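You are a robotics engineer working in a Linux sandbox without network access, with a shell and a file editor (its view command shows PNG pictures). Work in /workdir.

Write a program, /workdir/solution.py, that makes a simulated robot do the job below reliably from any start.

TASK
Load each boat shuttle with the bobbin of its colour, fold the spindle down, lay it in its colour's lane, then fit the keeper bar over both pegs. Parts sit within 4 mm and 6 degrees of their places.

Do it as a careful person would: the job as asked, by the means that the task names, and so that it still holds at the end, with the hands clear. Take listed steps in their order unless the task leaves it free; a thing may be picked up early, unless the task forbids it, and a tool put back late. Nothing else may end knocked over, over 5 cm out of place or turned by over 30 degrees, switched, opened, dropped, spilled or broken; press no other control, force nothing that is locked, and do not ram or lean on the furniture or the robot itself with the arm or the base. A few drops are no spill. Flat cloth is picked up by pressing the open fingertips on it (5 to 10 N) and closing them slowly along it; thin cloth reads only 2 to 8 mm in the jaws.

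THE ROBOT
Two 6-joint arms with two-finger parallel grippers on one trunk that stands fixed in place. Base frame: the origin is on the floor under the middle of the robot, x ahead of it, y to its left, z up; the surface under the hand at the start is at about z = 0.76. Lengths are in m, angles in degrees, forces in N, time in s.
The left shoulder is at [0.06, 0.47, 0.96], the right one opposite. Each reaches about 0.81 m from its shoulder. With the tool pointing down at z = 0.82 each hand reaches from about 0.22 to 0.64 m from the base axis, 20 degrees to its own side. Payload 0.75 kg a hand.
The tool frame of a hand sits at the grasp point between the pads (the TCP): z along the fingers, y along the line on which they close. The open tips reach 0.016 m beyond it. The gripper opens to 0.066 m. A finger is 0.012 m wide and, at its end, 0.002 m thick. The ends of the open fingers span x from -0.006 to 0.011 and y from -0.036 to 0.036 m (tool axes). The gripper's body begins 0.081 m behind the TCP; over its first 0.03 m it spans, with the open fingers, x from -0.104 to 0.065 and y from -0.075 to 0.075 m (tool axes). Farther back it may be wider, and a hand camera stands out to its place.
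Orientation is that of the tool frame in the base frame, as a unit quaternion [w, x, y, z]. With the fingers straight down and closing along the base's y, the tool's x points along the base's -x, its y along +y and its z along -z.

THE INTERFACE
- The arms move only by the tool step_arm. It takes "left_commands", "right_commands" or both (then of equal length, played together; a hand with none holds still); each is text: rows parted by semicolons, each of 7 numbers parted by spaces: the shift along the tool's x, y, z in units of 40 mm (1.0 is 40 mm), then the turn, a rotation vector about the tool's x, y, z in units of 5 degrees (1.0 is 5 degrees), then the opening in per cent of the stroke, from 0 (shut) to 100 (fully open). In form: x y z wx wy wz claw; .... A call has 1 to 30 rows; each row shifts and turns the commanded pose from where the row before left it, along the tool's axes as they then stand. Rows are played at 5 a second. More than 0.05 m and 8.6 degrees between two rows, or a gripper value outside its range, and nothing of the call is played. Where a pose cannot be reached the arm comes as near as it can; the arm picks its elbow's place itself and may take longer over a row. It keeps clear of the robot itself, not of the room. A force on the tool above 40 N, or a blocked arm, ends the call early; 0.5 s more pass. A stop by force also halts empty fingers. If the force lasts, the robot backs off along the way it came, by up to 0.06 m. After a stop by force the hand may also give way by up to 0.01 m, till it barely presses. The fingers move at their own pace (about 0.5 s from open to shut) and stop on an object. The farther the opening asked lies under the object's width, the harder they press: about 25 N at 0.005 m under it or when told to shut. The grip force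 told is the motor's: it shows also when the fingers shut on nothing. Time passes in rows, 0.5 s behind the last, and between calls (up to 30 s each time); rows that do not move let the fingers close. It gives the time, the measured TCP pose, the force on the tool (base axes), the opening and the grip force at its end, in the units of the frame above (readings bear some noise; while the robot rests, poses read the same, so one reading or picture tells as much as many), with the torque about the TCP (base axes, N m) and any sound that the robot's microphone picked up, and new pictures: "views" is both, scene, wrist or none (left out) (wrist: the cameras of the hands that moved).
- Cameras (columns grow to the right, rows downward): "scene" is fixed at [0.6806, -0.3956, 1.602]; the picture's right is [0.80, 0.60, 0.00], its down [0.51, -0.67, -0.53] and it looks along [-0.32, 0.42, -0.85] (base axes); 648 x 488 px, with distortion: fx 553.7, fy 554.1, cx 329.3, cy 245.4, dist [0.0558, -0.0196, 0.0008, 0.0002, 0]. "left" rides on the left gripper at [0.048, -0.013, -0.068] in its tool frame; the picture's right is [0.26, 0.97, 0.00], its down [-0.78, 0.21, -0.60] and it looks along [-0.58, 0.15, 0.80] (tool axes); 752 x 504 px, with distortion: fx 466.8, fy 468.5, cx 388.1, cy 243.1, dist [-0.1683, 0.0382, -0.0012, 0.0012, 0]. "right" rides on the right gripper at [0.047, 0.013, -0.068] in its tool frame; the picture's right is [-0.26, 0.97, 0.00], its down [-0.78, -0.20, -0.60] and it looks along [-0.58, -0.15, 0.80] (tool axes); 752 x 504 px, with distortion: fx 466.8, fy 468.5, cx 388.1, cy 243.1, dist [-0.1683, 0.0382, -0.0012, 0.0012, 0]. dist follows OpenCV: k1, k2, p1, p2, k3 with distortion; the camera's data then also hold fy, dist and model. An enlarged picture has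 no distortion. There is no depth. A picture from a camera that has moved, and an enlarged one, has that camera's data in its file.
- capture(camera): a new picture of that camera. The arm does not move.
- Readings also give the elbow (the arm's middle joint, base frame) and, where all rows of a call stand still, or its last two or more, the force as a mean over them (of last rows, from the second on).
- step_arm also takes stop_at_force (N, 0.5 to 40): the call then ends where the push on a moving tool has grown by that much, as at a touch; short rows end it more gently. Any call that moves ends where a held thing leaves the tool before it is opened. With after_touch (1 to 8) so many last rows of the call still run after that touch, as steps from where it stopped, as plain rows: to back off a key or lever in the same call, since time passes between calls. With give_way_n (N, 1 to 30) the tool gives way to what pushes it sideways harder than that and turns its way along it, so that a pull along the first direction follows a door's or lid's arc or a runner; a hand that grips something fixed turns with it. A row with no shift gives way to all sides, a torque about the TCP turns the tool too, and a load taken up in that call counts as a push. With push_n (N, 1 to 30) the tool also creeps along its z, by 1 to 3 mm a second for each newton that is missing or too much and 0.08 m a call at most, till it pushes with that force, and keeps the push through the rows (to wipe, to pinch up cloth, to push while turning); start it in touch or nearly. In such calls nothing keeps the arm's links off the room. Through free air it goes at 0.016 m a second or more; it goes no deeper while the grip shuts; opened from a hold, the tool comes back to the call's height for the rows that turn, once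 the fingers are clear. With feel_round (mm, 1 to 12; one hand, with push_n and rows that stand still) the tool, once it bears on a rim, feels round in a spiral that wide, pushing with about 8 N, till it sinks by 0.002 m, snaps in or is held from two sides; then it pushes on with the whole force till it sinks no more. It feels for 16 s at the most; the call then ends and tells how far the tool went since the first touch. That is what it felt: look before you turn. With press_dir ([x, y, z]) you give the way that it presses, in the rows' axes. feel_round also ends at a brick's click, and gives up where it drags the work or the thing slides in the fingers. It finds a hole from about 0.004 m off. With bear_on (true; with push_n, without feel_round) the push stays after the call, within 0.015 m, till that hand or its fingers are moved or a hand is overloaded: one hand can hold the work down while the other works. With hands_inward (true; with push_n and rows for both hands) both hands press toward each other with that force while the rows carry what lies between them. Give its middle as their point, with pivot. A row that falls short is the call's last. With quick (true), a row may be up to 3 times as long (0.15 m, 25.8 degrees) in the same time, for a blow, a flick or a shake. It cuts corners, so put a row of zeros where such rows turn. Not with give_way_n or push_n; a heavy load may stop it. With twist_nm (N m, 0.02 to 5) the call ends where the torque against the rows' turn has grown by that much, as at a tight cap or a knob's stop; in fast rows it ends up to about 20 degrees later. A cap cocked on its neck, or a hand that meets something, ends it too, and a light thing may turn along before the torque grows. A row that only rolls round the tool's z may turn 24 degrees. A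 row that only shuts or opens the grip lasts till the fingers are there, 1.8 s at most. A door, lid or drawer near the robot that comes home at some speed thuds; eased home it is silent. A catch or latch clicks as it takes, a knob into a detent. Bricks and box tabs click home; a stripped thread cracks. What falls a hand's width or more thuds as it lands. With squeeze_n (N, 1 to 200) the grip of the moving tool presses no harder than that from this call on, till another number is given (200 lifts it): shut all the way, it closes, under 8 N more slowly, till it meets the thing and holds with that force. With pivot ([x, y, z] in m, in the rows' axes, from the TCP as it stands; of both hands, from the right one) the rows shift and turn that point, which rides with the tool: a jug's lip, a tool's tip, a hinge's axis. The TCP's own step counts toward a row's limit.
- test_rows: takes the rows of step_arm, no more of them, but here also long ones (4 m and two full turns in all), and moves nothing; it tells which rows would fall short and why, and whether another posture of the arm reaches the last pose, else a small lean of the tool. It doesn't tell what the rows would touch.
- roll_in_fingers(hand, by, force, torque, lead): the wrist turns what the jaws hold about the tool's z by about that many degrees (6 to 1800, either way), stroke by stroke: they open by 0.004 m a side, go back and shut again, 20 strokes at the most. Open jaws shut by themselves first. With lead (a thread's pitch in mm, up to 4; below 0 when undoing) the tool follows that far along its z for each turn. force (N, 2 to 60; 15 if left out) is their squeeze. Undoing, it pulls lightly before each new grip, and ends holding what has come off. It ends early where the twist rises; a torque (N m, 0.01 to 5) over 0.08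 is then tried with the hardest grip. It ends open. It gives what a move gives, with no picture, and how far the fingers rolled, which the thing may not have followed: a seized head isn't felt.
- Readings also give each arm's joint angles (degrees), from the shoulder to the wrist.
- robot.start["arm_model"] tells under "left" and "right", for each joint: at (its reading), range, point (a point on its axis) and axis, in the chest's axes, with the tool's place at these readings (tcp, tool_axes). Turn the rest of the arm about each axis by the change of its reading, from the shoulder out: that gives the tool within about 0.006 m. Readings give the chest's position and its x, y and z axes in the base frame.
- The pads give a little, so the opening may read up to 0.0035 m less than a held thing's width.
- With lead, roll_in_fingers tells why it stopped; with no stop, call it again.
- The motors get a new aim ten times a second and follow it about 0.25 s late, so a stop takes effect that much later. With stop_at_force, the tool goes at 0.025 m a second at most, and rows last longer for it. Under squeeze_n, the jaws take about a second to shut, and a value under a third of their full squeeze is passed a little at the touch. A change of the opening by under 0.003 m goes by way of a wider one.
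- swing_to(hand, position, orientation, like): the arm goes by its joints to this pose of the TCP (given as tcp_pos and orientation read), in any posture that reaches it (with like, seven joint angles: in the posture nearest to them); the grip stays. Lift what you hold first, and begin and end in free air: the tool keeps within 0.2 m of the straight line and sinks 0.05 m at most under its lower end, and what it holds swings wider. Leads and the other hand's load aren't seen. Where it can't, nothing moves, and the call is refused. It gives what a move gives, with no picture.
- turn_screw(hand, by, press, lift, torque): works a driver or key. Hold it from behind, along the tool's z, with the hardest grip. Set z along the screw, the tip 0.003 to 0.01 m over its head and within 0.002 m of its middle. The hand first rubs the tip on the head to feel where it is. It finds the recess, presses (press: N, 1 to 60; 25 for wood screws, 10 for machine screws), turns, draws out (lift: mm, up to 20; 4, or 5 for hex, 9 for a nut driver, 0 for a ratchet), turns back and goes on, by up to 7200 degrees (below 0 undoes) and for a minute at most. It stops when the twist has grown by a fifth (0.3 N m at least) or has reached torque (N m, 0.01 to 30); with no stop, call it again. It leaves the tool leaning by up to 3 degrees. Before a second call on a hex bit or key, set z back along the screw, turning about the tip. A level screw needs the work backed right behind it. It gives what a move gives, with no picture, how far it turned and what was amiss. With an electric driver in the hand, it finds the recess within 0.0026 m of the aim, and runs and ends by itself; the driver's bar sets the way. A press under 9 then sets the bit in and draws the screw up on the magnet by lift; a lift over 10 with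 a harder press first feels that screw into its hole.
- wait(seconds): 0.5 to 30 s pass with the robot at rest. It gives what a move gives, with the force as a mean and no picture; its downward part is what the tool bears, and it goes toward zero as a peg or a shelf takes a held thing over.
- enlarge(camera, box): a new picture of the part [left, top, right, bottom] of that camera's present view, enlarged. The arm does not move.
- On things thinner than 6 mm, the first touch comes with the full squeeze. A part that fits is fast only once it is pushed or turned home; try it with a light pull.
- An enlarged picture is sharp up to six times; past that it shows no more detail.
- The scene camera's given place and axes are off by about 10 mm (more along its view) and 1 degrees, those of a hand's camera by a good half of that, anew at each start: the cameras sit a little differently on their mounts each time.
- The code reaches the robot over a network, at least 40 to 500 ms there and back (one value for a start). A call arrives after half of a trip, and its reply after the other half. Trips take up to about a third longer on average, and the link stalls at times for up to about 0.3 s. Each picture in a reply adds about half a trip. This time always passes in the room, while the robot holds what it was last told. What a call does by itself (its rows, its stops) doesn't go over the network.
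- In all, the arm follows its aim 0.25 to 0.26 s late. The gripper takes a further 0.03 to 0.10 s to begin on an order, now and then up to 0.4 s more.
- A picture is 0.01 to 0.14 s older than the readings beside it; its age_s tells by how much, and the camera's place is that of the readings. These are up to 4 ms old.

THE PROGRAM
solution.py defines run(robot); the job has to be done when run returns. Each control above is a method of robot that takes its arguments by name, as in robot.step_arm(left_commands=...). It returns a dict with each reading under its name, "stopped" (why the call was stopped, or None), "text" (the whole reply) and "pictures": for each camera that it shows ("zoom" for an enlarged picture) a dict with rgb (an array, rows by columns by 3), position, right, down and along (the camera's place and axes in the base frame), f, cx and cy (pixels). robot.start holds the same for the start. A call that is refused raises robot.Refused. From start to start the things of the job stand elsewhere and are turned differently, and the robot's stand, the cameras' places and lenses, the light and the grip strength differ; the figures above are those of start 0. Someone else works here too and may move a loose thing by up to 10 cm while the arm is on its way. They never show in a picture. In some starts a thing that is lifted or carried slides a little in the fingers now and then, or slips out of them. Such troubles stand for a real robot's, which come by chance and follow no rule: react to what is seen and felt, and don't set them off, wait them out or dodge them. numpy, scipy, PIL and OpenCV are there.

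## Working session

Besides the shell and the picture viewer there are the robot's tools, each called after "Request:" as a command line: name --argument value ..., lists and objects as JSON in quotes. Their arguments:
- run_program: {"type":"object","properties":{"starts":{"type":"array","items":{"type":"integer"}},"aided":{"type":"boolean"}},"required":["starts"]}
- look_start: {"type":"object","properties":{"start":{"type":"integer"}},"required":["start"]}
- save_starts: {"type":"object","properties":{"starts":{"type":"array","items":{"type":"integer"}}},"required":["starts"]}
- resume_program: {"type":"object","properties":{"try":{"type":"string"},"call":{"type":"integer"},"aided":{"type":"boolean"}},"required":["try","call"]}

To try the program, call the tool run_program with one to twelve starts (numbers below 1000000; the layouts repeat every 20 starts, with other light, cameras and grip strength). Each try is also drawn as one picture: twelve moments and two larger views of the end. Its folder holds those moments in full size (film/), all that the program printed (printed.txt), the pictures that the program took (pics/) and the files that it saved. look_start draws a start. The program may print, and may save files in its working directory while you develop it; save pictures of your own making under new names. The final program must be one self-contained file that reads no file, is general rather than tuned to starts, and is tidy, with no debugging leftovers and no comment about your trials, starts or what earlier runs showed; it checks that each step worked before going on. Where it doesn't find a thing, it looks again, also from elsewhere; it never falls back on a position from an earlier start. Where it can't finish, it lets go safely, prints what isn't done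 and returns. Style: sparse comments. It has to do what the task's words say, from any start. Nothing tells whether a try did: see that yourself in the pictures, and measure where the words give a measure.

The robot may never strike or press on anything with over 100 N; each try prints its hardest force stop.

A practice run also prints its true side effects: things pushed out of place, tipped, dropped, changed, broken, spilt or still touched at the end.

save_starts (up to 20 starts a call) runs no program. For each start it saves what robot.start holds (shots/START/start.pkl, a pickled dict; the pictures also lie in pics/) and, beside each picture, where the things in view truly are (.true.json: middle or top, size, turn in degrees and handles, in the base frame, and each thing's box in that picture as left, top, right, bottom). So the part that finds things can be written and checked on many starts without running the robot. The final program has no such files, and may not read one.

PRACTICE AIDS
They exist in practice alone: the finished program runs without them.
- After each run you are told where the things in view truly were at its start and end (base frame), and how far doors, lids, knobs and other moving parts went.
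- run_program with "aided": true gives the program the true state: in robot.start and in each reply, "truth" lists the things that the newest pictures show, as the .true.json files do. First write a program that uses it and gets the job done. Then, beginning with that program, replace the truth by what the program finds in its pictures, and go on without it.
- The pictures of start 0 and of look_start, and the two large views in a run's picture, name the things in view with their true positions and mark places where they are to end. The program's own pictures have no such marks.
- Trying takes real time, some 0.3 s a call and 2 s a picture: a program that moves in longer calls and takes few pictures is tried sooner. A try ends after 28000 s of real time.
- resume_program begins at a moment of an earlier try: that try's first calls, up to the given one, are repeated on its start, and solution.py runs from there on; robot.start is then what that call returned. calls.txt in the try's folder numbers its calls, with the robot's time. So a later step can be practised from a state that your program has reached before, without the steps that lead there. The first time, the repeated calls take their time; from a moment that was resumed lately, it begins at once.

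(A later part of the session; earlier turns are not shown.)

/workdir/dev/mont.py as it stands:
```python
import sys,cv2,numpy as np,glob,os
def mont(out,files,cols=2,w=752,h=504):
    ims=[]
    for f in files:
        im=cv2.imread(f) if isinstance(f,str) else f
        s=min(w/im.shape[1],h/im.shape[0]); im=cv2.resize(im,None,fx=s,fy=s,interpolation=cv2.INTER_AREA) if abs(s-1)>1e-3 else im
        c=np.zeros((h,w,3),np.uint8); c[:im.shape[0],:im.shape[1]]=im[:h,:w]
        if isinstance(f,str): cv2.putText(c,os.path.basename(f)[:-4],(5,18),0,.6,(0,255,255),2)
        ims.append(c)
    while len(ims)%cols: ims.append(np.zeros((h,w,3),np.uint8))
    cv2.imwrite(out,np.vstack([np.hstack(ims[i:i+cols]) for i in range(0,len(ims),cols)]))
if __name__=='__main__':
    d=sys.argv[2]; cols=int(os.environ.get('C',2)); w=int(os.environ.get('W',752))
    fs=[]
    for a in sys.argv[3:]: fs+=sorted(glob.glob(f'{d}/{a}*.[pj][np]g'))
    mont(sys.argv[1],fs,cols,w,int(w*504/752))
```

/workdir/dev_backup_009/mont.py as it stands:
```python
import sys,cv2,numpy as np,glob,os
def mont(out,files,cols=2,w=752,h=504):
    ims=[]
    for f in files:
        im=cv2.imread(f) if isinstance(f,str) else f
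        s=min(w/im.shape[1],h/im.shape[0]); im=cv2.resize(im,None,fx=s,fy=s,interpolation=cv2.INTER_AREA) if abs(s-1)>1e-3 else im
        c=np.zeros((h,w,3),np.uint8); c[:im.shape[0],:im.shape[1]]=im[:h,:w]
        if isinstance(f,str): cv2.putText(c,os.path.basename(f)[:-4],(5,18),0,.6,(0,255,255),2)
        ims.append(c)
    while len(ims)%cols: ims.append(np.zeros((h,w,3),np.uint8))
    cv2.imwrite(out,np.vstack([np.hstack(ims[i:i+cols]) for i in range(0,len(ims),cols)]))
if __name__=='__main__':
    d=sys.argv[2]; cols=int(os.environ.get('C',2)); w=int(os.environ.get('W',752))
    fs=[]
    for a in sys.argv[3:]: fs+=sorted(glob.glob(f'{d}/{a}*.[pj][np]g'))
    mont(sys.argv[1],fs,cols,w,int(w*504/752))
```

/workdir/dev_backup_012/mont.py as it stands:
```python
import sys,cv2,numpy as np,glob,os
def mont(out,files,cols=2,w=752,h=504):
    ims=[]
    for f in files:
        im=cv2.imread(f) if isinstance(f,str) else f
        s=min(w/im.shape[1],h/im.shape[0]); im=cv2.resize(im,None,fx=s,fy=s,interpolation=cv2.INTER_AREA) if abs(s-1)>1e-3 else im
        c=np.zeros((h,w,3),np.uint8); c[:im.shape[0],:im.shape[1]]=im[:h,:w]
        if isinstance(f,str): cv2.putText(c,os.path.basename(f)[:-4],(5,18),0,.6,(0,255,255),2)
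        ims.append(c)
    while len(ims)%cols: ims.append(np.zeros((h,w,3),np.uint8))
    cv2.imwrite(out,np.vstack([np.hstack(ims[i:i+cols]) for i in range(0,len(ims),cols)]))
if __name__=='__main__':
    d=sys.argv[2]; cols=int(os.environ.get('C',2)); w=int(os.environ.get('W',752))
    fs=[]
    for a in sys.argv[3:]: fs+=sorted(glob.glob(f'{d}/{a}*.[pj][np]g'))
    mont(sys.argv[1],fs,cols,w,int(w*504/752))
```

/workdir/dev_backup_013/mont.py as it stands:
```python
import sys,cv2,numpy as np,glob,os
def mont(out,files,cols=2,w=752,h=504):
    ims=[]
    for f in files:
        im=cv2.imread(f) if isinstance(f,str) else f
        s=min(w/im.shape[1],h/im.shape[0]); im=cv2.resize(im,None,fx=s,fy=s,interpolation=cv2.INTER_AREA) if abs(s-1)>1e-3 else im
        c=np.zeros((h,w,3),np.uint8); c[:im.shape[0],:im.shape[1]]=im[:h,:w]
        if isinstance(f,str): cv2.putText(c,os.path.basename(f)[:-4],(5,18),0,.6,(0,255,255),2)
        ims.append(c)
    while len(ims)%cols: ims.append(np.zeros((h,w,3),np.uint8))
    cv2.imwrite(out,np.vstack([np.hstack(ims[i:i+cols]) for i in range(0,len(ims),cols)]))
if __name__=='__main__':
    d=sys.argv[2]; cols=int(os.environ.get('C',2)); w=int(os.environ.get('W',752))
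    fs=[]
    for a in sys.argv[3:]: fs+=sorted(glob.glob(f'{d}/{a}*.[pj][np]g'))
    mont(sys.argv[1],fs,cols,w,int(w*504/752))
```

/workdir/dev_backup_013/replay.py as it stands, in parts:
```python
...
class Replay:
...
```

```bash
cd /workdir; cat dev/p8_steps.py; cat dev/dbg.py dev/stress.py
```

```text
# ---------------------------------------------------------------- the job

class Job(Hands):
    def load(self, colour):
        world, arm = self.world, self.left
        bobbin, spindle, shuttle = world.bobbins[colour], world.spindles[colour], world.shuttles[colour]
        self.find(shuttle)
        self.set_upright(shuttle)
        if spindle.missed:
            self.gauge(shuttle, spindle)
        seat = self.take(bobbin, shuttle, [spindle.local @ seat for seat in spindle.seats()], 95)

        def at(depth):
            return shuttle.pose @ seat @ shift(z=spindle.tip - spindle.collar - depth) @ inverse(bobbin.local)

        self.approach(arm, lambda: at(-20), shuttle, bobbin)
        arm.go(at(-5))
        self.watch(arm, shuttle, bobbin)
        mouth = [bobbin.local[:3, 3]]
        arm.settle(at(-3), 1, mouth)
        arm.creep(at(7), mouth, free=False)
        for depth in (7, 25, 55, 84):
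            if depth > 7:
                arm.go(at(depth), pace=8, free=False)
            note("depth", depth, arm.miss(at(depth), mouth), arm.reply["left_contact_force"])
            if arm.miss(at(depth), mouth)[0, 2] > 5.5:
                raise Setback(f"the {bobbin.name} does not slide on")
        world.inspect(shuttle, bobbin)
        if length(arm.miss(at(84), mouth))[0] > 6 or shuttle.missed:
            raise Setback(f"the {bobbin.name} missed its spindle")
        self.release(arm, bobbin, spindle)
        world.thread(bobbin, spindle)
        spindle.loosen(spindle.free_play / 4)
        self.find(shuttle, bobbin)
        note("seat", bobbin.local[:3, 3] / MM, spindle.angle)

    def gauge(self, shuttle, spindle):
        """Looks from the side at a bare spindle that may have been knocked."""
        arm, middle = self.left, carry(shuttle.pose, np.array([-35, 0, 55]) * MM)
        across = heading(shuttle.pose[:3, 1]) - heading(middle - arm.linkage.pivots[1])
        for swing in (across / DEG % 180, across / DEG % 180 - 180):
            if self.aim_camera(arm, middle, swing, 25) and spindle in self.world.glance(arm, shuttle, spindle):
                note("gauged", spindle.angle)
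                return

    def fold(self, colour):
        world, arm = self.world, self.left
        bobbin, spindle, shuttle = world.bobbins[colour], world.spindles[colour], world.shuttles[colour]
        self.find(shuttle)
        self.set_upright(shuttle)
        self.find(shuttle, bobbin)
        self.park(but=arm)
        around, start = Surroundings(world, arm, [shuttle]), spindle.angle

        def touch(angle, hold, off=0):
            """Tool pose with the leading corner of the fingertips on the bobbin's back."""
            corner = (shuttle.hinge @ spin(Y * angle * DEG) @ shift(-9.5 - off, 0, 78))[:3, 3]
            return shuttle.pose @ frame(corner) @ hold

        holds = [(abs(tilt) / 4, spin(-Y * tilt * DEG) @ shift(-6, 0, 16) @ half @ pointing(0))
                 for tilt in (0, 15, -15, 30, -30) for half in HALF_TURNS]
        cost, hold = min(((penalty + self.cost(around, touch(start, hold, 14), 7, 35) + self.cost(around, touch(90, hold), 7, 35), hold)
                          for penalty, hold in holds), key=lambda option: option[0])
        if np.isinf(cost):
            raise Setback(f"the {spindle.name} is out of reach")
        arm.open_to(7)
        self.approach(arm, lambda: raised(touch(start, hold, 14), 35), shuttle, bobbin)
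        arm.go(touch(start, hold, 12))
        arm.settle(touch(start, hold, 12), 2, tries=2)
        for end in (30, 65, 93 if start < 75 else 184 - start):
            if end > start:
                arm.go(*[touch(angle, hold) for angle in np.linspace(start, end, 5)], pace=8, free=False)
                spindle.set_angle(min(end, 90), 15)
                if end < 90:
                    world.inspect(shuttle, bobbin)
                start = end
                note("fold", end, spindle.angle, arm.miss(touch(end, hold), [0 * X]), arm.reply["left_contact_force"])
        arm.go(raised(arm.tool.pose, 60))
        self.find(shuttle, bobbin)
        note("folded", spindle.angle, bobbin.local[:3, 3] / MM)

    def lay(self, colour):
        world, arm = self.world, self.left
        shuttle, rack = world.shuttles[colour], world.rack
        seat = self.take(shuttle, rack, rack.seats(shuttle), 50)
        others = [carry(p.pose, p.solids) for p in world.loose if p.found and p is not rack and not world.holder(p)]
        if room(carry(rack.pose @ seat, shuttle.skin), np.concatenate([NOTHING, *others])) < 0:
            self.put_away(arm)
            raise Setback(f"something lies in the {colour} lane")

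        def at(aside, height, lean=1):
            """With lean, one corner of the hull hangs lowest; aside is the shift towards that corner."""
            return (rack.pose @ seat @ shift(aside, aside, height) @ spin(lean * DEG * np.array([-9, 1.6, 0]))
                    @ inverse(shuttle.local))

        self.approach(arm, lambda: at(0, 45, 0), rack, shuttle)
        arm.go(at(-2.5, 16))
        self.watch(arm, rack, shuttle)
        ends = carry(shuttle.local, np.array([(-70, 0, 0), (70, 0, 0)]) * MM)
        arm.settle(at(-2.5, 13), 1.3, ends, tries=3)
        for stage in ((-2.5, 7), (2, 7), (2, 3, 0.3), (0.5, -0.5, 0)):
            if len(stage) == 2:
                arm.creep(at(*stage), ends, free=False)
            else:
                arm.go(at(*stage), pace=5, free=False)
            note("stage", stage, untwist(inverse(rack.pose @ seat) @ shuttle.pose) / np.repeat([MM, DEG], 3), arm.reply["left_contact_force"])
        world.inspect(rack, shuttle)
        note("held", untwist(inverse(rack.pose @ seat) @ shuttle.pose) / np.repeat([MM, DEG], 3))
        self.release(arm, shuttle, rack)
        world.glance(arm, rack, shuttle)
        self.find(rack, shuttle)
        note("laid", untwist(inverse(seat) @ shuttle.local) / np.repeat([MM, DEG], 3))

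    def fit_bar(self, _):
        world, arm = self.world, self.left
        bar, rack = world.bar, world.rack
        seat = self.take(bar, rack, rack.seats(bar), 50)

        def at(height):
            return rack.pose @ shift(z=height) @ seat @ inverse(bar.local)

        self.approach(arm, lambda: at(38), rack, bar)
        arm.go(at(26))
        self.watch(arm, rack, bar)
        holes = carry(bar.local, np.outer(rack.pegs, X) * MM)
        arm.settle(at(24), 0.9, holes)
        arm.creep(at(14), holes, free=False)
        for height in (14, 0.5):
            if height < 14:
                arm.go(at(height), pace=5, free=False)
            note("height", height, arm.miss(at(height), holes).ravel(), arm.reply["left_contact_force"])
            if arm.miss(at(height), holes)[:, 2].mean() > 5:
                raise Setback("the bar does not slide over the pegs")
        world.inspect(rack, bar)
        self.release(arm, bar, rack)
        world.glance(arm, rack, bar)
        self.find(rack, bar)
        note("bar", untwist(inverse(seat) @ bar.local) / np.repeat([MM, DEG], 3))

    def approach(self, arm, tool, *parts):
        """Travels to the pose that tool() gives, again if the parts turn out to lie elsewhere."""
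        for _ in range(3):
            planned = tool()
            self.travel(arm, planned)
            self.watch(arm, *parts)
            if length(gap(tool(), planned)[:3]) < 12 * MM and length(gap(tool(), planned)[3:]) < 10 * DEG:
                return
        raise Setback(f"the {parts[0].name} does not stay put")

    # ------------------------------------------------------------ what is done

    def undone(self):
        """The next step for each colour, and for the bar; as (step, colour, part that it moves, words)."""
        world, steps = self.world, []
        for colour in COLOURS:
            bobbin, spindle, shuttle = world.bobbins[colour], world.spindles[colour], world.shuttles[colour]
            if bobbin.parent is not spindle:
                steps.append((self.load, colour, bobbin, f"load the {shuttle.name}"))
            elif spindle.angle < 86.5:
                steps.append((self.fold, colour, spindle, f"fold the {spindle.name} down"))
            elif not world.is_seated(shuttle):
                steps.append((self.lay, colour, shuttle, f"lay the {shuttle.name} in its lane"))
        if not world.is_seated(world.bar):
            steps.append((self.fit_bar, None, world.bar, "fit the keeper bar"))
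        return steps

    def next_step(self, tries):
        """What is in a hand comes first and the bar last; a step that keeps failing waits for the others.
        Things are taken in an order in which none is carried over the others."""
        def rank(step):
            action, _, part, words = step
            towards = self.world.rack.pose[:3, 3] if action == self.lay else self.left.linkage.pivots[1]
            return (not self.world.holder(part), tries[words] // 2, (self.fold, self.load, self.lay, self.fit_bar).index(action),
                    length(part.pose[:3, 3] - towards))

        steps = self.undone()
        if not steps or steps[-1][0] != self.fit_bar:
            return None
        return min([step for step in steps[:-1] or steps if tries[step[3]] < TRIES], key=rank, default=None)

    def perform(self, action, colour, part):
        for arm in self.world.arms:
            if self.world.load_of(arm) not in (None, part):
                self.put_away(arm)
        action(colour)

    def attempt(self, action, *arguments):
        try:
            action(*arguments)
            return True
        except (Setback, self.robot.Refused) as trouble:
            print(f"Setback: {trouble}")
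            return False

    def survey(self):
        """With the hands out of the way, looks at all parts."""
        world = self.world
        self.park()
        seen = world.scan(*world.loose)
        for group in (world.shuttles.values(), [world.bar, *world.bobbins.values()]):
            parts = [part for part in (world.rack, *group) if part.found]
            seen |= world.inspect(*parts) if parts else {}
        self.find(*[part for part in world.loose if part not in seen])

    def work(self):
        world, tries = self.world, Counter()
        self.attempt(self.survey)
        for arm in (self.right, self.left):
            self.attempt(self.calibrate, arm)
        while step := self.next_step(tries):
            self.whim = 8 * max(tries[step[3]] - 1, 0)
            tries[step[3]] += 1
            if not self.attempt(self.perform, *step[:3]):
                any(self.attempt(self.recover) for _ in range(2))
            if not self.next_step(tries):
                for arm in world.arms:
                    any(not world.load_of(arm) or self.attempt(self.put_away, arm) for _ in range(3))
                self.attempt(self.survey)
        words = [step[3] for step in self.undone()]
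        print("Not done: " + "; ".join(words) if words else "All three shuttles are loaded and laid, and the bar is fitted.")


def run(robot):
    Job(robot).work()


# ================= development wrapper
import pickle, time, traceback, os
np.set_printoptions(precision=2, suppress=True, linewidth=220)
_log = open('log.txt', 'w'); _S = dict(n=0, clock=0, pic=0, truth={}, t0=time.process_time()); _rec = []
def note(*a): print('%3d %5.0f' % (_S['n'], _S['clock']), *a, file=_log, flush=True)
def _overlay(world, view):
    im = np.ascontiguousarray((view.rgb ** .8 * 255).astype('u1')[:, :, ::-1]); ci = inverse(view.camera.pose)
    for p in world.parts:
        if not p.found: continue
        so = carry(ci, np.concatenate([carry(o.pose, o.solids) for o in world.parts if o.found and o is not p] + [world.arm_solids(view.camera)]))
        pose = ci @ p.pose; o = view.outline(p, pose, so)
        if len(o[0]) == 0: continue
        reach = max(2, .7 * view.focal[0] * MM / max(length(pose[:3, 3]), .08))
        px, ac, th = view.trace(pose, o, reach); uv = view.project(carry(pose, o[0])); hit = th & (np.abs(((px - uv) * ac).sum(1)) < .35 * reach)
        for (u, v), h in zip(uv, hit): cv2.circle(im, (int(round(u)), int(round(v))), 1, (0, 255, 0) if h else (0, 0, 255), -1)
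    return im
class _Robot:
    def __init__(s, r): s.r = r; s.start = r.start; s.Refused = r.Refused; _rec.append(('start', {}, r.start))
    def __getattr__(s, name):
        def call(**kw):
            out = getattr(s.r, name)(**kw); _S['n'] += 1; _S['clock'] = out.get('clock', _S['clock'])
            _rec.append((name, kw, {k: v for k, v in out.items() if k != 'pictures'}))
            if out.get('stopped'): note('STOPPED', out['stopped'])
            for line in out.get('text', '').splitlines():
                if any(w in line.lower() for w in ('sound', 'thud', 'click', 'short', 'heard')): note('TEXT', line[:200])
            return out
        return call
_study = World.study
def study(self, picture, camera, wanted=(), *a, **k):
    _S['seen'] = []; _sightings.clear()
    before = {p.name: p.pose for p in self.parts if p.found}
    r = _study(self, picture, camera, wanted, *a, **k); _S['pic'] += 1
    cam = 'scene' if camera is self.scene_camera else 'left' if camera is self.arms[0].camera else 'right'
    note('  pic', cam, ' '.join(_S['seen']), *[('MISS:' if p.missed else 'hid:') + ''.join(w[:2] for w in p.name.split()) for p in wanted if p not in r])
    os.makedirs('ov', exist_ok=True)
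    cv2.imwrite('ov/%03d_%s.jpg' % (_S['n'], cam), _overlay(self, View(picture, camera, self.arm_solids(camera))), [1, 88])
    return r
World.study = study
_accept = World.accept
def accept(self, camera, part, sighting, wanted, witness, seen):
    _S['obs'] = None; new = _S.get('loose') == 'NEW'; _S['loose'] = 'NEW' if new else ''; r = _accept(self, camera, part, sighting, wanted, witness, seen)
    if r and (wanted or _S['loose']): _S['seen'].append(_S['obs'] + ('W' if witness and '!' in _S['loose'] else ''))
    elif not r: _S['seen'].append('rej:%s[%d/%d%s]' % (''.join(w[:2] for w in part.name.split()), sighting.hits, sighting.points, _S['loose']))
    _S['loose'] = ''
    return r
World.accept = accept
_observe = Belief.observe
def observe(self, node, origin, seen, weight):
    e = self.relation(node, origin)[0]; chi = _surprise(self, node, origin, seen, weight); d = untwist(inverse(e) @ seen); b = _sightings.get(id(seen)) or Sighting(seen)
    _S['obs'] = '%s[%d/%d x%.0f%s %.1fmm %.1fd]' % (''.join(w[:2] for w in node.name.split()), b.hits, b.points, chi, _S['loose'], length(d[:3]) / MM, length(d[3:]) / DEG)
    _observe(self, node, origin, seen, weight)
Belief.observe = observe
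_surprise = Belief.surprise
def surprise(self, *a):
    c = _surprise(self, *a)
    if c >= 30: _S['loose'] += '!%d' % c
    return c
Belief.surprise = surprise
_discover = World.discover
def discover(self, *a): _S['loose'] = 'NEW'; _discover(self, *a); a[0].quarter and note('OVERTURNED', a[0].name, a[0].quarter)
World.discover = discover
_sightings = {}; _sinit = Sighting.__init__
def sinit(self, *a, **k): _sinit(self, *a, **k); _sightings[id(self.pose)] = self
Sighting.__init__ = sinit
def _wrap(cls, name):
    f = getattr(cls, name)
    def g(self, *a, **k):
        note(name, *[getattr(x, 'name', getattr(x, 'side', x)) for x in a if isinstance(x, (str, Part, Arm))])
        try: return f(self, *a, **k)
        except Setback as e:
            if not hasattr(e, 'told'): e.told = 1; note('SETBACK', name, e)
            raise
    setattr(cls, name, g)
for _n in 'load fold lay fit_bar survey'.split(): _wrap(Job, _n)
for _n in 'pick pass_over set_down recover turn_up'.split(): _wrap(Hands, _n)
_best_seat = Hands.best_seat
def best_seat(self, arm, part, base, seats, lift):
    around = Surroundings(self.world, arm); costs = [self.cost(around, base.pose @ seat @ inverse(part.local), part.width + 5, lift) for seat in seats]
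    if np.isinf(min(costs)):
        note('INFEASIBLE', carry(inverse(part.local), (0, 0, .016)) / MM, base.pose[:3, 3])
        for seat in seats[:4]:
            T = base.pose @ seat @ inverse(part.local); q = arm.posture(T)
            note('   ', T[:3, 3], T[:3, 0], q if q is None else (q / DEG, around.clearance(q, part.width + 5), arm.linkage.solve(raised(T, lift), q) is None))
    return _best_seat(self, arm, part, base, seats, lift)
Hands.best_seat = best_seat
_attempt = Job.attempt
def attempt(self, action, *a):
    def act(*a):
        try: action(*a)
        except self.robot.Refused as e: note('REFUSED', e); raise
    if _S['n'] > 900: raise KeyError('too many calls')
    return _attempt(self, act, *a)
Job.attempt = attempt
_settle = Arm.settle
def settle(self, goal, tolerance, points=((0, 0, 0),), *a, **k):
    n = _S['n']; _settle(self, goal, tolerance, points, *a, **k); note('  settle', _S['n'] - n, self.miss(goal, points).ravel())
Arm.settle = settle
_grip = Arm.grip
def grip(self, *a, **k):
    _grip(self, *a, **k); note('  grip', a, '->', round(self.opening, 1), self.reply[self.side + '_finger_force'], 'tilt %.0f' % np.degrees(np.arccos(-self.tool.pose[2, 2])), 'q', np.round(self.angles / DEG))
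Arm.grip = grip
_follow = Arm.follow; _moves = []
def follow(self, path, *a, **k):
    before = (self.angles, self.aim, self.lag.state.copy())
    try: _follow(self, path, *a, **k)
    finally: _moves.append((_S['n'], self.side, *before, np.array(path), self.aim, self.angles, k.get('free', a[1] if len(a) > 1 else True)))
Arm.follow = follow
_run = run
def run(robot):
    try: _run(_Robot(robot))
    except Exception:
        note(traceback.format_exc()); print(traceback.format_exc()[-300:])
    note('END cpu %.0f pics %d' % (time.process_time() - _S['t0'], _S['pic']))
    pickle.dump(_rec, open('rec.pkl', 'wb')); pickle.dump(_moves, open('moves.pkl', 'wb'))

# ================= dev only: lets go of one carried thing on its way
_play = Arm.play; _travel = Hands.travel; _D = dict(armed=False, done=False, count=0)
def travel(self, arm, tool):
    part = self.world.load_of(arm)
    if 'rng' not in _D:
        r = _D['rng'] = np.random.default_rng(int(abs(self.robot.start['pictures']['scene']['position'][0]) * 1e7))
        _D['kind'] = r.choice(KINDS); _D['nth'] = r.integers(0, 2 if _D['kind'] == 'Bar' else 3); _D['share'] = r.uniform(.15, .95)
    if part is not None and type(part).__name__ == _D['kind'] and not _D['done']:
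        _D['armed'] = _D['count'] == _D['nth']; _D['count'] += 1
    _travel(self, arm, tool)
Hands.travel = travel
def play(self, aims, views='none'):
    if _D['armed'] and len(aims) > 3:
        _D['armed'] = False; _D['done'] = True; k = max(1, int(len(aims) * _D['share'])); _play(self, aims[:k]); note('LET GO', _D['kind'], self.tool.pose[:3, 3])
        self.claw = 100; _play(self, aims[k - 1:k] * 2); self.claw = 0; aims = aims[k - 1:k] * 2 + aims[k:]
    _play(self, aims, views)
Arm.play = play
KINDS = ['Shuttle', 'Shuttle', 'Bobbin', 'Bobbin', 'Bar']
```

```bash
cd /workdir; ls runs | tail -30; cat dev/ed.py dev/sm.sh dev/t7.py dev/t11.py dev/t13.py
```

```text
013_start13
013_start22
013_start28
013_start29
013_start30
013_start31
013_start32
013_start34
013_start35
013_start36
013_start37
013_start4
014_start19
014_start28
014_start32
014_start37
014_start38
014_start39
014_start4
014_start40
015_start41
015_start42
015_start43
015_start45
015_start46
015_start47
015_start49
015_start50
015_start51
015_start57
def sub(f,a,b,n=1):
    f='/workdir/dev/'+{1:'p1_base',2:'p2_parts',3:'p3_view',4:'p4_arm',5:'p5_world',6:'p6_plan',7:'p7_job'}.get(f,f)+'.py'
    s=open(f).read(); assert s.count(a)>=1,(f,a); assert n==0 or s.count(a)==1,('multiple',a); open(f,'w').write(s.replace(a,b))
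def between(f,a,b,new):
    f='/workdir/dev/'+{1:'p1_base',2:'p2_parts',3:'p3_view',4:'p4_arm',5:'p5_world',6:'p6_plan',7:'p7_job'}.get(f,f)+'.py'
    s=open(f).read(); assert s.count(a)==1,(s.count(a),a); i=s.index(a); j=s.index(b,i+1) if b else len(s); open(f,'w').write(s[:i]+new+s[j:])
#!/bin/sh
# summary of runs: sm.sh 010
for d in /workdir/runs/$1_*; do echo "== $(basename $d) $(tail -1 $d/log.txt)"; grep -E 'SETBACK|STOPPED|REFUSED|TEXT|Error' $d/log.txt | cut -c1-170 | head -${2:-12}; done
# offline: t7.py RUN part n n n ... : fresh world; finds everything in first picture n, then hunts part in each picture
import sys,glob; sys.path.insert(0,'/workdir/dev')
from replay import *
from mont import mont
RUN,what,*ns=sys.argv[1:]; g=program(); globals().update({k:v for k,v in g.items() if k[0]!='_'})
R=Replay(RUN); w=World(R); part=[p for p in w.parts if p.name==what][0]; ims=[]
def upto(n):
    for name,kw,r in R.rec[:n+1][::-1]:
        if 'left_tcp_pos' in r:
            for a in w.arms: a.read(r)
            return
for i,n in enumerate(map(int,ns)):
    upto(n); (k,pic),=pictures(RUN,n).items(); cam={'left':w.arms[0].camera,'right':w.arms[1].camera}.get(k,w.scene_camera)
    if i==0: w.study(pic,cam,[p for p in w.loose if not p.round and p is not part])
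    w.upset=True; part.fallen=bool(os.environ.get("F"))
    if cam is w.scene_camera: part.placed=False
    if n>100:
        for b in w.bobbins.values(): b.placed=False
    t=time.time() if 0 else 0
    s=w.study(pic,cam,[part]).get(part)
    print(n,k,'q',part.quarter,s and (s.hits,s.points),part.pose[:3,3],[(t['centre'],t.get('yaw')) for t in R.rec[n][2].get('truth') or [] if all(x in t['name'] for x in what.split())][:1])
    ims.append(g['_overlay'](w,View(pic,cam,w.arm_solids(cam))))
mont('/workdir/v/a.png',ims,3,620,415)
# first discovery on the first scan of recorded runs; errors relative to the rack
from lib import *
from replay import Replay,pictures,index
from multiprocessing import Pool
def one(run):
    R=Replay(run); w=World(R); n=min(n for n in index(run) if R.rec[n][0]=='capture')
    for name,kw,r in R.rec[:n+1][::-1]:
        if 'left_tcp_pos' in r:
            for a in w.arms: a.read(r)
            break
    tr=true_poses(R.rec[n][2].get('truth') or [])
    if 'rack' not in tr: return run+' no truth',None
    pic=pictures(run,n)['scene']; t=time.time(); seen=w.study(pic,w.scene_camera,w.loose); s=''
    if w.rack not in seen: return run+' NO RACK',overlay(w,View(pic,w.scene_camera,w.arm_solids(w.scene_camera)),arms=False)
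    fix=tr['rack']@inverse(w.rack.pose); fix=fix if fix[0,0]>0 else tr['rack']@spin(Z*np.pi)@inverse(w.rack.pose)
    for p in w.loose[1:]:
        k=p.name[0]+p.name[-2]
        if p in seen and p.name in tr:
            g=gap(tr[p.name],fix@p.pose)
            if length(g[:3])>7*MM or seen[p].share<.8: s+=' %s(%.0f,%.0f,%.0f;%.2f)'%(k,*g[:3]/MM,seen[p].share)
        elif p.name in tr: s+=' %s[MISS]'%k
    return (run+s if s else ''),overlay(w,View(pic,w.scene_camera,w.arm_solids(w.scene_camera)),arms=False)
runs=sys.argv[1:] or sorted({os.path.basename(d).split('_')[1]:os.path.basename(d) for d in sorted(glob.glob('/workdir/runs/0[1-9]?_*')) if os.path.exists(d+'/rec.pkl')}.values())
with Pool(2) as P: out=P.map(one,runs)
print(len(runs)); print('\n'.join(o[0] for o in out if o[0]))
mont('/workdir/v/a.png',[o[1] for o in out if o[0] and o[1] is not None][:6],3,648,488)
from lib import *
field=lattice(np.linspace(.28,.56,5),np.linspace(-.32,.5,14),(TABLE+.03,))
opts=list(itertools.product((.22,.14),(0,35,70),(.28,.38))); print(opts)
for i in range(20):
    w=World(Fake(pickle.load(open(f'shots/{i}/start.pkl','rb')))); eye=w.scene_camera.pose[:3,3]; out=[]
    for arm in w.arms:
        sh=arm.linkage.pivots[1]; r=[]
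        for radius,swing,height in opts:
            T=frame((sh[0],sh[1],TABLE+height))@spin(Z*swing*DEG*np.sign(sh[1]))@shift(radius*1000)@pointing(0); q=arm.posture(T)
            r.append(-1 if q is None else int(hidden(eye,field,arm.solids(q)).sum()))
        out.append(r)
    print(i,eye,*[r if max(r) else 0 for r in out])
```

View /workdir/start0/pics/000_scene.png

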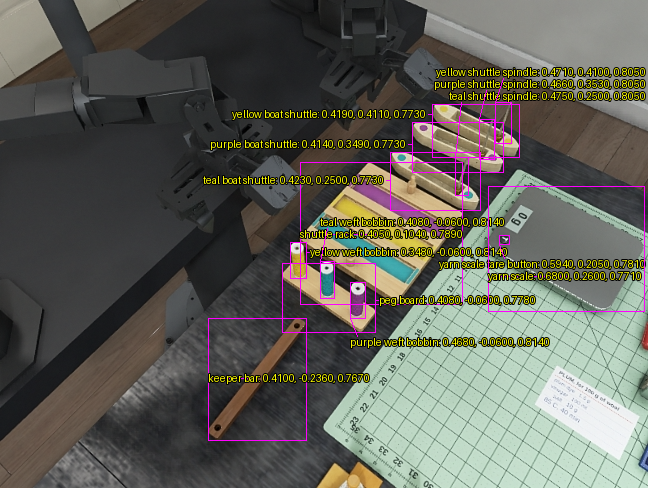

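```bash
cd /workdir; cat dev/lib.py dev/replay.py; head -40 runs/015_start43/log.txt | cut -c1-260; ls runs/015_start43/ov | head -12; cat > dev/t14.py <<'E'
from lib import *
from replay import Replay
seen=set()
for d in sorted(glob.glob('/workdir/runs/01[1-9]_*')):
    k=d.split('start')[1]
    if k in seen or not os.path.exists(d+'/rec.pkl'): continue
    seen.add(k); R=Replay(os.path.basename(d)); print(k,int(k)%20,np.round(R.start['pictures']['scene']['position'],2), np.round(R.start['left_tcp_pos'],2),np.round(R.start['right_tcp_pos'],2))
E
python3 dev/t14.py | sort -k2,2n
```

```text
import sys,glob,pickle,json,time,os
sys.path.insert(0,'/workdir/dev')
os.environ.setdefault('OMP_NUM_THREADS','1'); os.environ.setdefault('OPENBLAS_NUM_THREADS','1')
exec(compile(''.join(open(f).read() for f in sorted(glob.glob('/workdir/dev/p[0-9]_*.py'))),'/workdir/dev/all.py','exec'))
open('/workdir/dev/all.py','w').write(''.join(open(f).read() for f in sorted(glob.glob('/workdir/dev/p[0-9]_*.py'))))
np.set_printoptions(precision=2,suppress=True,linewidth=220)
from mont import mont
class Fake:
    def __init__(s,start): s.start=start
def true_poses(things):
    out={}
    for t in things:
        n=t['name']; w=n.split()
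        k=w[0]+' shuttle' if 'boat' in n else 'rack' if 'rack' in n else 'bar' if 'keeper' in n else w[0]+' bobbin' if 'bobbin' in n else None
        if k: out[k]=frame([*t['centre'][:2],t['foot_top_z'][0]],turn(Z*t['yaw']*DEG))
    return out
def overlay(world,view,parts=None,arms=True):
    im=np.ascontiguousarray((view.rgb**.8*255).astype('u1')[:,:,::-1]); ci=inverse(view.camera.pose)
    if arms:
        for s in carry(ci,world.arm_solids(view.camera)):
            for a,b in itertools.combinations(range(8),2):
                if bin(a^b).count('1')==1:
                    P=np.linspace(s[a],s[b],12); ok=P[:,2]>.01
                    if ok.sum()>1: cv2.polylines(im,[view.project(P[ok]).round().astype('i4')],False,(255,200,0),1)
    for p in parts or world.parts:
        if not p.found: continue
        so=carry(ci,np.concatenate([carry(o.pose,o.solids) for o in world.parts if o.found and o is not p]+[world.arm_solids(view.camera)]))
        pose=ci@p.pose; o=view.outline(p,pose,so)
        if len(o[0])==0: continue
        sc=view.focal[0]*MM/max(length(pose[:3,3]),.08); reach=max(2,.7*sc)
        px,ac,th=view.trace(pose,o,reach); uv=view.project(carry(pose,o[0])); hit=th&(np.abs(((px-uv)*ac).sum(1))<.35*reach)
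        for (u,v),h in zip(uv,hit): cv2.circle(im,(int(round(u)),int(round(v))),1,(0,255,0) if h else (0,0,255),-1)
    return im
"""replay a recorded run through the current code (valid while the call sequence is the same)"""
import sys,os,pickle,json,glob,cv2,numpy as np
os.environ.setdefault('OMP_NUM_THREADS','1')
import functools
@functools.lru_cache(None)
def index(run):
    rec=pickle.load(open(f'/workdir/runs/{run}/rec.pkl','rb')); fs=sorted(glob.glob(f'/workdir/runs/{run}/pics/*.png'),key=lambda f:int(os.path.basename(f).split('_')[0]))
    fs=[f for f in fs if not os.path.basename(f).startswith('000_')]
    ns=[n for n,(name,kw,r) in enumerate(rec) if name in('capture','enlarge') or kw.get('views') in('wrist','scene')]
    return dict(zip(ns,fs))
def pictures(run,n):
    out={}
    for f in [index(run)[n]] if n in index(run) else []:
        k=os.path.basename(f)[:-4].split('_')[1]; j=json.load(open(f[:-4]+'.json'))
        j={a:np.array(b) if isinstance(b,list) else b for a,b in j.items()}; j['rgb']=cv2.imread(f)[:,:,::-1].copy(); out[k]=j
    return out
class Replay:
    class Refused(Exception): pass
    class End(BaseException): pass
    def __init__(s,run,upto=10**9):
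        s.run=run; s.rec=pickle.load(open(f'/workdir/runs/{run}/rec.pkl','rb')); s.start=s.rec[0][2]; s.n=0; s.upto=upto
    def __getattr__(s,name):
        def call(**kw):
            s.n+=1
            if s.n>=len(s.rec) or s.n>s.upto: raise s.End('end')
            if s.rec[s.n][0]!=name or s.rec[s.n][1].get('views')!=kw.get('views'): raise s.End(f'diverged at {s.n}')
            return dict(s.rec[s.n][2],pictures=pictures(s.run,s.n))
        return call
def program(run=None):
    g={'__name__':'sol'}; f=f'/workdir/runs/{run}/solution.py' if run else '/workdir/solution.py'
    os.makedirs('/workdir/tmp',exist_ok=True); os.chdir('/workdir/tmp'); exec(compile(open(f).read(),f,'exec'),g); return g
  0     0 survey
  3     7   pic scene yesh[126/126 x1NEW 7.6mm 1.6d] tesh[125/126 x3NEW 0.4mm 2.4d] push[122/124 x2NEW 1.4mm 2.0d] hid:ra hid:yebo hid:tebo hid:pubo hid:ba
  4     7   pic scene yesh[101/125 x5 3.3mm 0.8d] tesh[123/123 x4 2.7mm 0.6d] push[116/123 x6 2.6mm 0.5d]
  5     7   pic scene  hid:ra hid:yebo hid:tebo hid:pubo hid:ba
  6     7   pic scene ra[230/250 x2NEW 2.3mm 0.9d] MISS:yebo MISS:tebo MISS:pubo MISS:ba
  7     7   pic scene  MISS:yebo MISS:tebo MISS:pubo MISS:ba
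  8     7   pic scene  MISS:yebo MISS:tebo MISS:pubo MISS:ba
  9     7   pic scene  MISS:yebo MISS:tebo MISS:pubo MISS:ba
 10     7   pic scene  MISS:yebo MISS:tebo MISS:pubo MISS:ba
 11     7   pic scene  MISS:yebo MISS:tebo MISS:pubo MISS:ba
 12     7   pic scene ba[88/110 x21NEW 3.9mm 3.6d] MISS:yebo MISS:tebo MISS:pubo
 13     7   pic scene  MISS:yebo MISS:tebo MISS:pubo
 14     7   pic scene  MISS:yebo MISS:tebo MISS:pubo
 15     7   pic scene  MISS:yebo MISS:tebo MISS:pubo
 17    58   pic right  MISS:yebo MISS:tebo MISS:pubo
 19    64   pic right  MISS:yebo MISS:tebo MISS:pubo
 21    70   pic right  MISS:yebo MISS:tebo MISS:pubo
 23    77   pic right yebo[83/87 x0NEW 5.0mm 1.2d] tebo[59/89 x0NEW 0.7mm 0.7d] MISS:pubo
 26    89   pic left  MISS:pubo
 28    95   pic left pubo[76/80 x0NEW 0.4mm 0.4d]
 29    95   pic scene ra[344/382 x1 0.9mm 0.0d]
 32   106   pic scene ra[263/269 x13 1.5mm 0.1d]
 33   108   pic right ra[311/340 x8 5.7mm 1.2d]
 35   112   pic scene ra[265/276 x9 1.3mm 0.1d]
 36   115   pic right ra[333/377 x3 5.3mm 0.7d]
 38   120   pic scene ra[266/276 x5 0.9mm 0.1d]
 39   122   pic right ra[296/325 x3 1.6mm 0.2d]
 41   126   pic scene  hid:yebo
 42   128   pic right yebo[80/86 x3 1.4mm 0.3d]
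 44   133   pic scene  hid:yebo
 45   135   pic right yebo[72/80 x8 2.4mm 0.5d]
 47   142   pic scene  hid:yebo
 48   145   pic right yebo[75/79 x10 1.4mm 0.6d]
 49   145   pic scene ra[259/278 x23 1.2mm 0.1d]
 52   155   pic scene ra[356/380 x3 0.6mm 0.1d]
 53   157   pic left ra[301/336 x2 0.9mm 0.2d]
 55   162   pic scene ra[364/382 x2 0.4mm 0.1d]
 56   164   pic left ra[290/319 x3 0.8mm 0.4d]
 58   170   pic scene ra[363/381 x2 0.4mm 0.1d]
 59   172   pic left ra[308/348 x1 0.5mm 0.0d]
003_scene.jpg
004_scene.jpg
005_scene.jpg
006_scene.jpg
007_scene.jpg
008_scene.jpg
009_scene.jpg
010_scene.jpg
011_scene.jpg
012_scene.jpg
013_scene.jpg
014_scene.jpg
20 0 [ 1.28 -0.38  1.55] [0.39 0.14 0.97] [ 0.28 -0.09  1.06]
40 0 [ 0.82 -0.45  1.46] [0.26 0.12 1.08] [ 0.37 -0.19  1.02]
21 1 [ 0.76 -0.83  1.59] [0.33 0.11 1.05] [ 0.33 -0.12  1.03]
41 1 [1.07 0.17 1.36] [0.37 0.19 1.01] [ 0.31 -0.17  1.08]
22 2 [0.53 0.82 1.38] [0.32 0.16 1.07] [ 0.38 -0.18  1.  ]
42 2 [0.81 0.7  1.37] [0.32 0.16 1.08] [ 0.37 -0.19  1.02]
23 3 [0.91 0.47 1.49] [0.34 0.11 0.97] [ 0.32 -0.16  1.02]
3 3 [0.48 0.8  1.45] [0.33 0.13 1.03] [ 0.38 -0.16  0.97]
43 3 [0.25 1.16 1.57] [0.28 0.09 1.07] [ 0.33 -0.11  0.97]
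24 4 [ 0.5  -0.63  1.41] [0.31 0.16 1.08] [ 0.31 -0.17  1.09]
4 4 [ 0.9  -0.3   1.95] [0.33 0.13 1.04] [ 0.31 -0.16  1.06]
25 5 [ 0.78 -0.37  1.49] [0.27 0.11 1.08] [ 0.27 -0.09  1.05]
45 5 [0.72 0.58 1.51] [0.33 0.14 1.05] [ 0.33 -0.12  1.01]
26 6 [0.79 0.38 1.59] [0.27 0.11 1.06] [ 0.32 -0.15  1.01]
46 6 [0.91 0.49 1.37] [0.32 0.15 1.06] [ 0.37 -0.19  1.01]
6 6 [0.84 0.38 1.53] [0.34 0.09 1.01] [ 0.36 -0.21  1.01]
27 7 [0.84 0.58 1.49] [0.32 0.15 1.03] [ 0.34 -0.1   0.99]
47 7 [0.77 0.54 1.58] [0.32 0.16 1.09] [ 0.34 -0.09  1.03]
28 8 [ 0.76 -0.44  1.46] [0.32 0.15 1.05] [ 0.33 -0.12  1.05]
8 8 [ 0.71 -0.27  1.63] [0.34 0.11 1.03] [ 0.27 -0.11  1.06]
29 9 [ 0.96 -0.32  1.37] [0.27 0.1  1.06] [ 0.26 -0.12  1.07]
49 9 [1.15 0.69 1.6 ] [0.31 0.17 1.09] [ 0.32 -0.14  1.03]
9 9 [0.82 0.6  1.42] [0.33 0.13 0.99] [ 0.33 -0.13  1.01]
30 10 [ 1.04 -0.2   1.37] [0.33 0.25 1.09] [ 0.34 -0.09  0.97]
50 10 [0.93 0.4  1.56] [0.37 0.24 1.07] [ 0.33 -0.12  0.99]
11 11 [ 0.4  -0.42  1.55] [0.36 0.21 1.04] [ 0.34 -0.1   0.97]
31 11 [0.97 0.14 1.49] [0.38 0.28 1.03] [ 0.33 -0.12  1.02]
51 11 [ 0.46 -0.41  1.55] [0.36 0.2  1.01] [ 0.28 -0.08  1.06]
12 12 [ 0.78 -0.35  1.54] [0.42 0.25 0.99] [ 0.33 -0.13  1.04]
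32 12 [0.64 0.7  1.43] [0.26 0.13 1.09] [ 0.27 -0.09  1.07]
13 13 [ 0.66 -0.42  1.57] [0.36 0.22 1.06] [ 0.34 -0.1   0.97]
33 13 [ 0.87 -0.4   1.42] [0.31 0.17 1.06] [ 0.32 -0.15  1.01]
14 14 [ 0.63 -0.55  1.43] [0.32 0.15 1.03] [ 0.28 -0.09  1.05]
34 14 [ 0.94 -0.33  1.36] [0.33 0.12 1.04] [ 0.32 -0.15  1.03]
15 15 [ 0.95 -0.15  1.48] [0.27 0.1  1.06] [ 0.33 -0.13  1.03]
35 15 [0.94 0.01 1.52] [0.34 0.1  1.02] [ 0.26 -0.13  1.1 ]
16 16 [ 0.76 -0.4   1.61] [0.27 0.11 1.06] [ 0.36 -0.21  1.05]
36 16 [0.9  0.45 1.47] [0.27 0.1  1.06] [ 0.26 -0.12  1.09]
37 17 [0.48 0.78 1.42] [0.32 0.14 1.05] [ 0.44 -0.27  1.  ]
57 17 [ 0.89 -0.05  1.6 ] [0.27 0.1  1.08] [ 0.39 -0.24  1.03]
18 18 [ 0.79 -0.28  1.51] [0.37 0.19 1.  ] [ 0.34 -0.1   0.97]
38 18 [ 0.56 -0.4   1.54] [0.46 0.34 1.01] [ 0.33 -0.12  1.01]
19 19 [ 0.84 -0.47  1.51] [0.34 0.08 1.02] [ 0.26 -0.12  1.09]
39 19 [0.92 0.41 1.51] [0.27 0.1  1.07] [ 0.36 -0.2   1.01]
```

```bash
cd /workdir; cp runs/015_start43/pics/000_scene.png /tmp/s43.png; C=3 W=620 python3 dev/mont.py v/a.png runs/015_start43/ov 003 006 012; python3 - <<'E'
import cv2,numpy as np
a=cv2.imread('/workdir/v/a.png'); b=cv2.imread('/tmp/s43.png'); print(a.shape,b.shape)
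b=cv2.resize(b,(int(b.shape[1]*a.shape[0]/b.shape[0]),a.shape[0]))
w=a.shape[1]//3
cv2.imwrite('/workdir/v/a.png',np.vstack([np.hstack([cv2.resize(b,(w,a.shape[0])),a[:,:w]]),a[:,w:3*w]]))
E
```

```text
(415, 1860, 3) (488, 648, 3)
```

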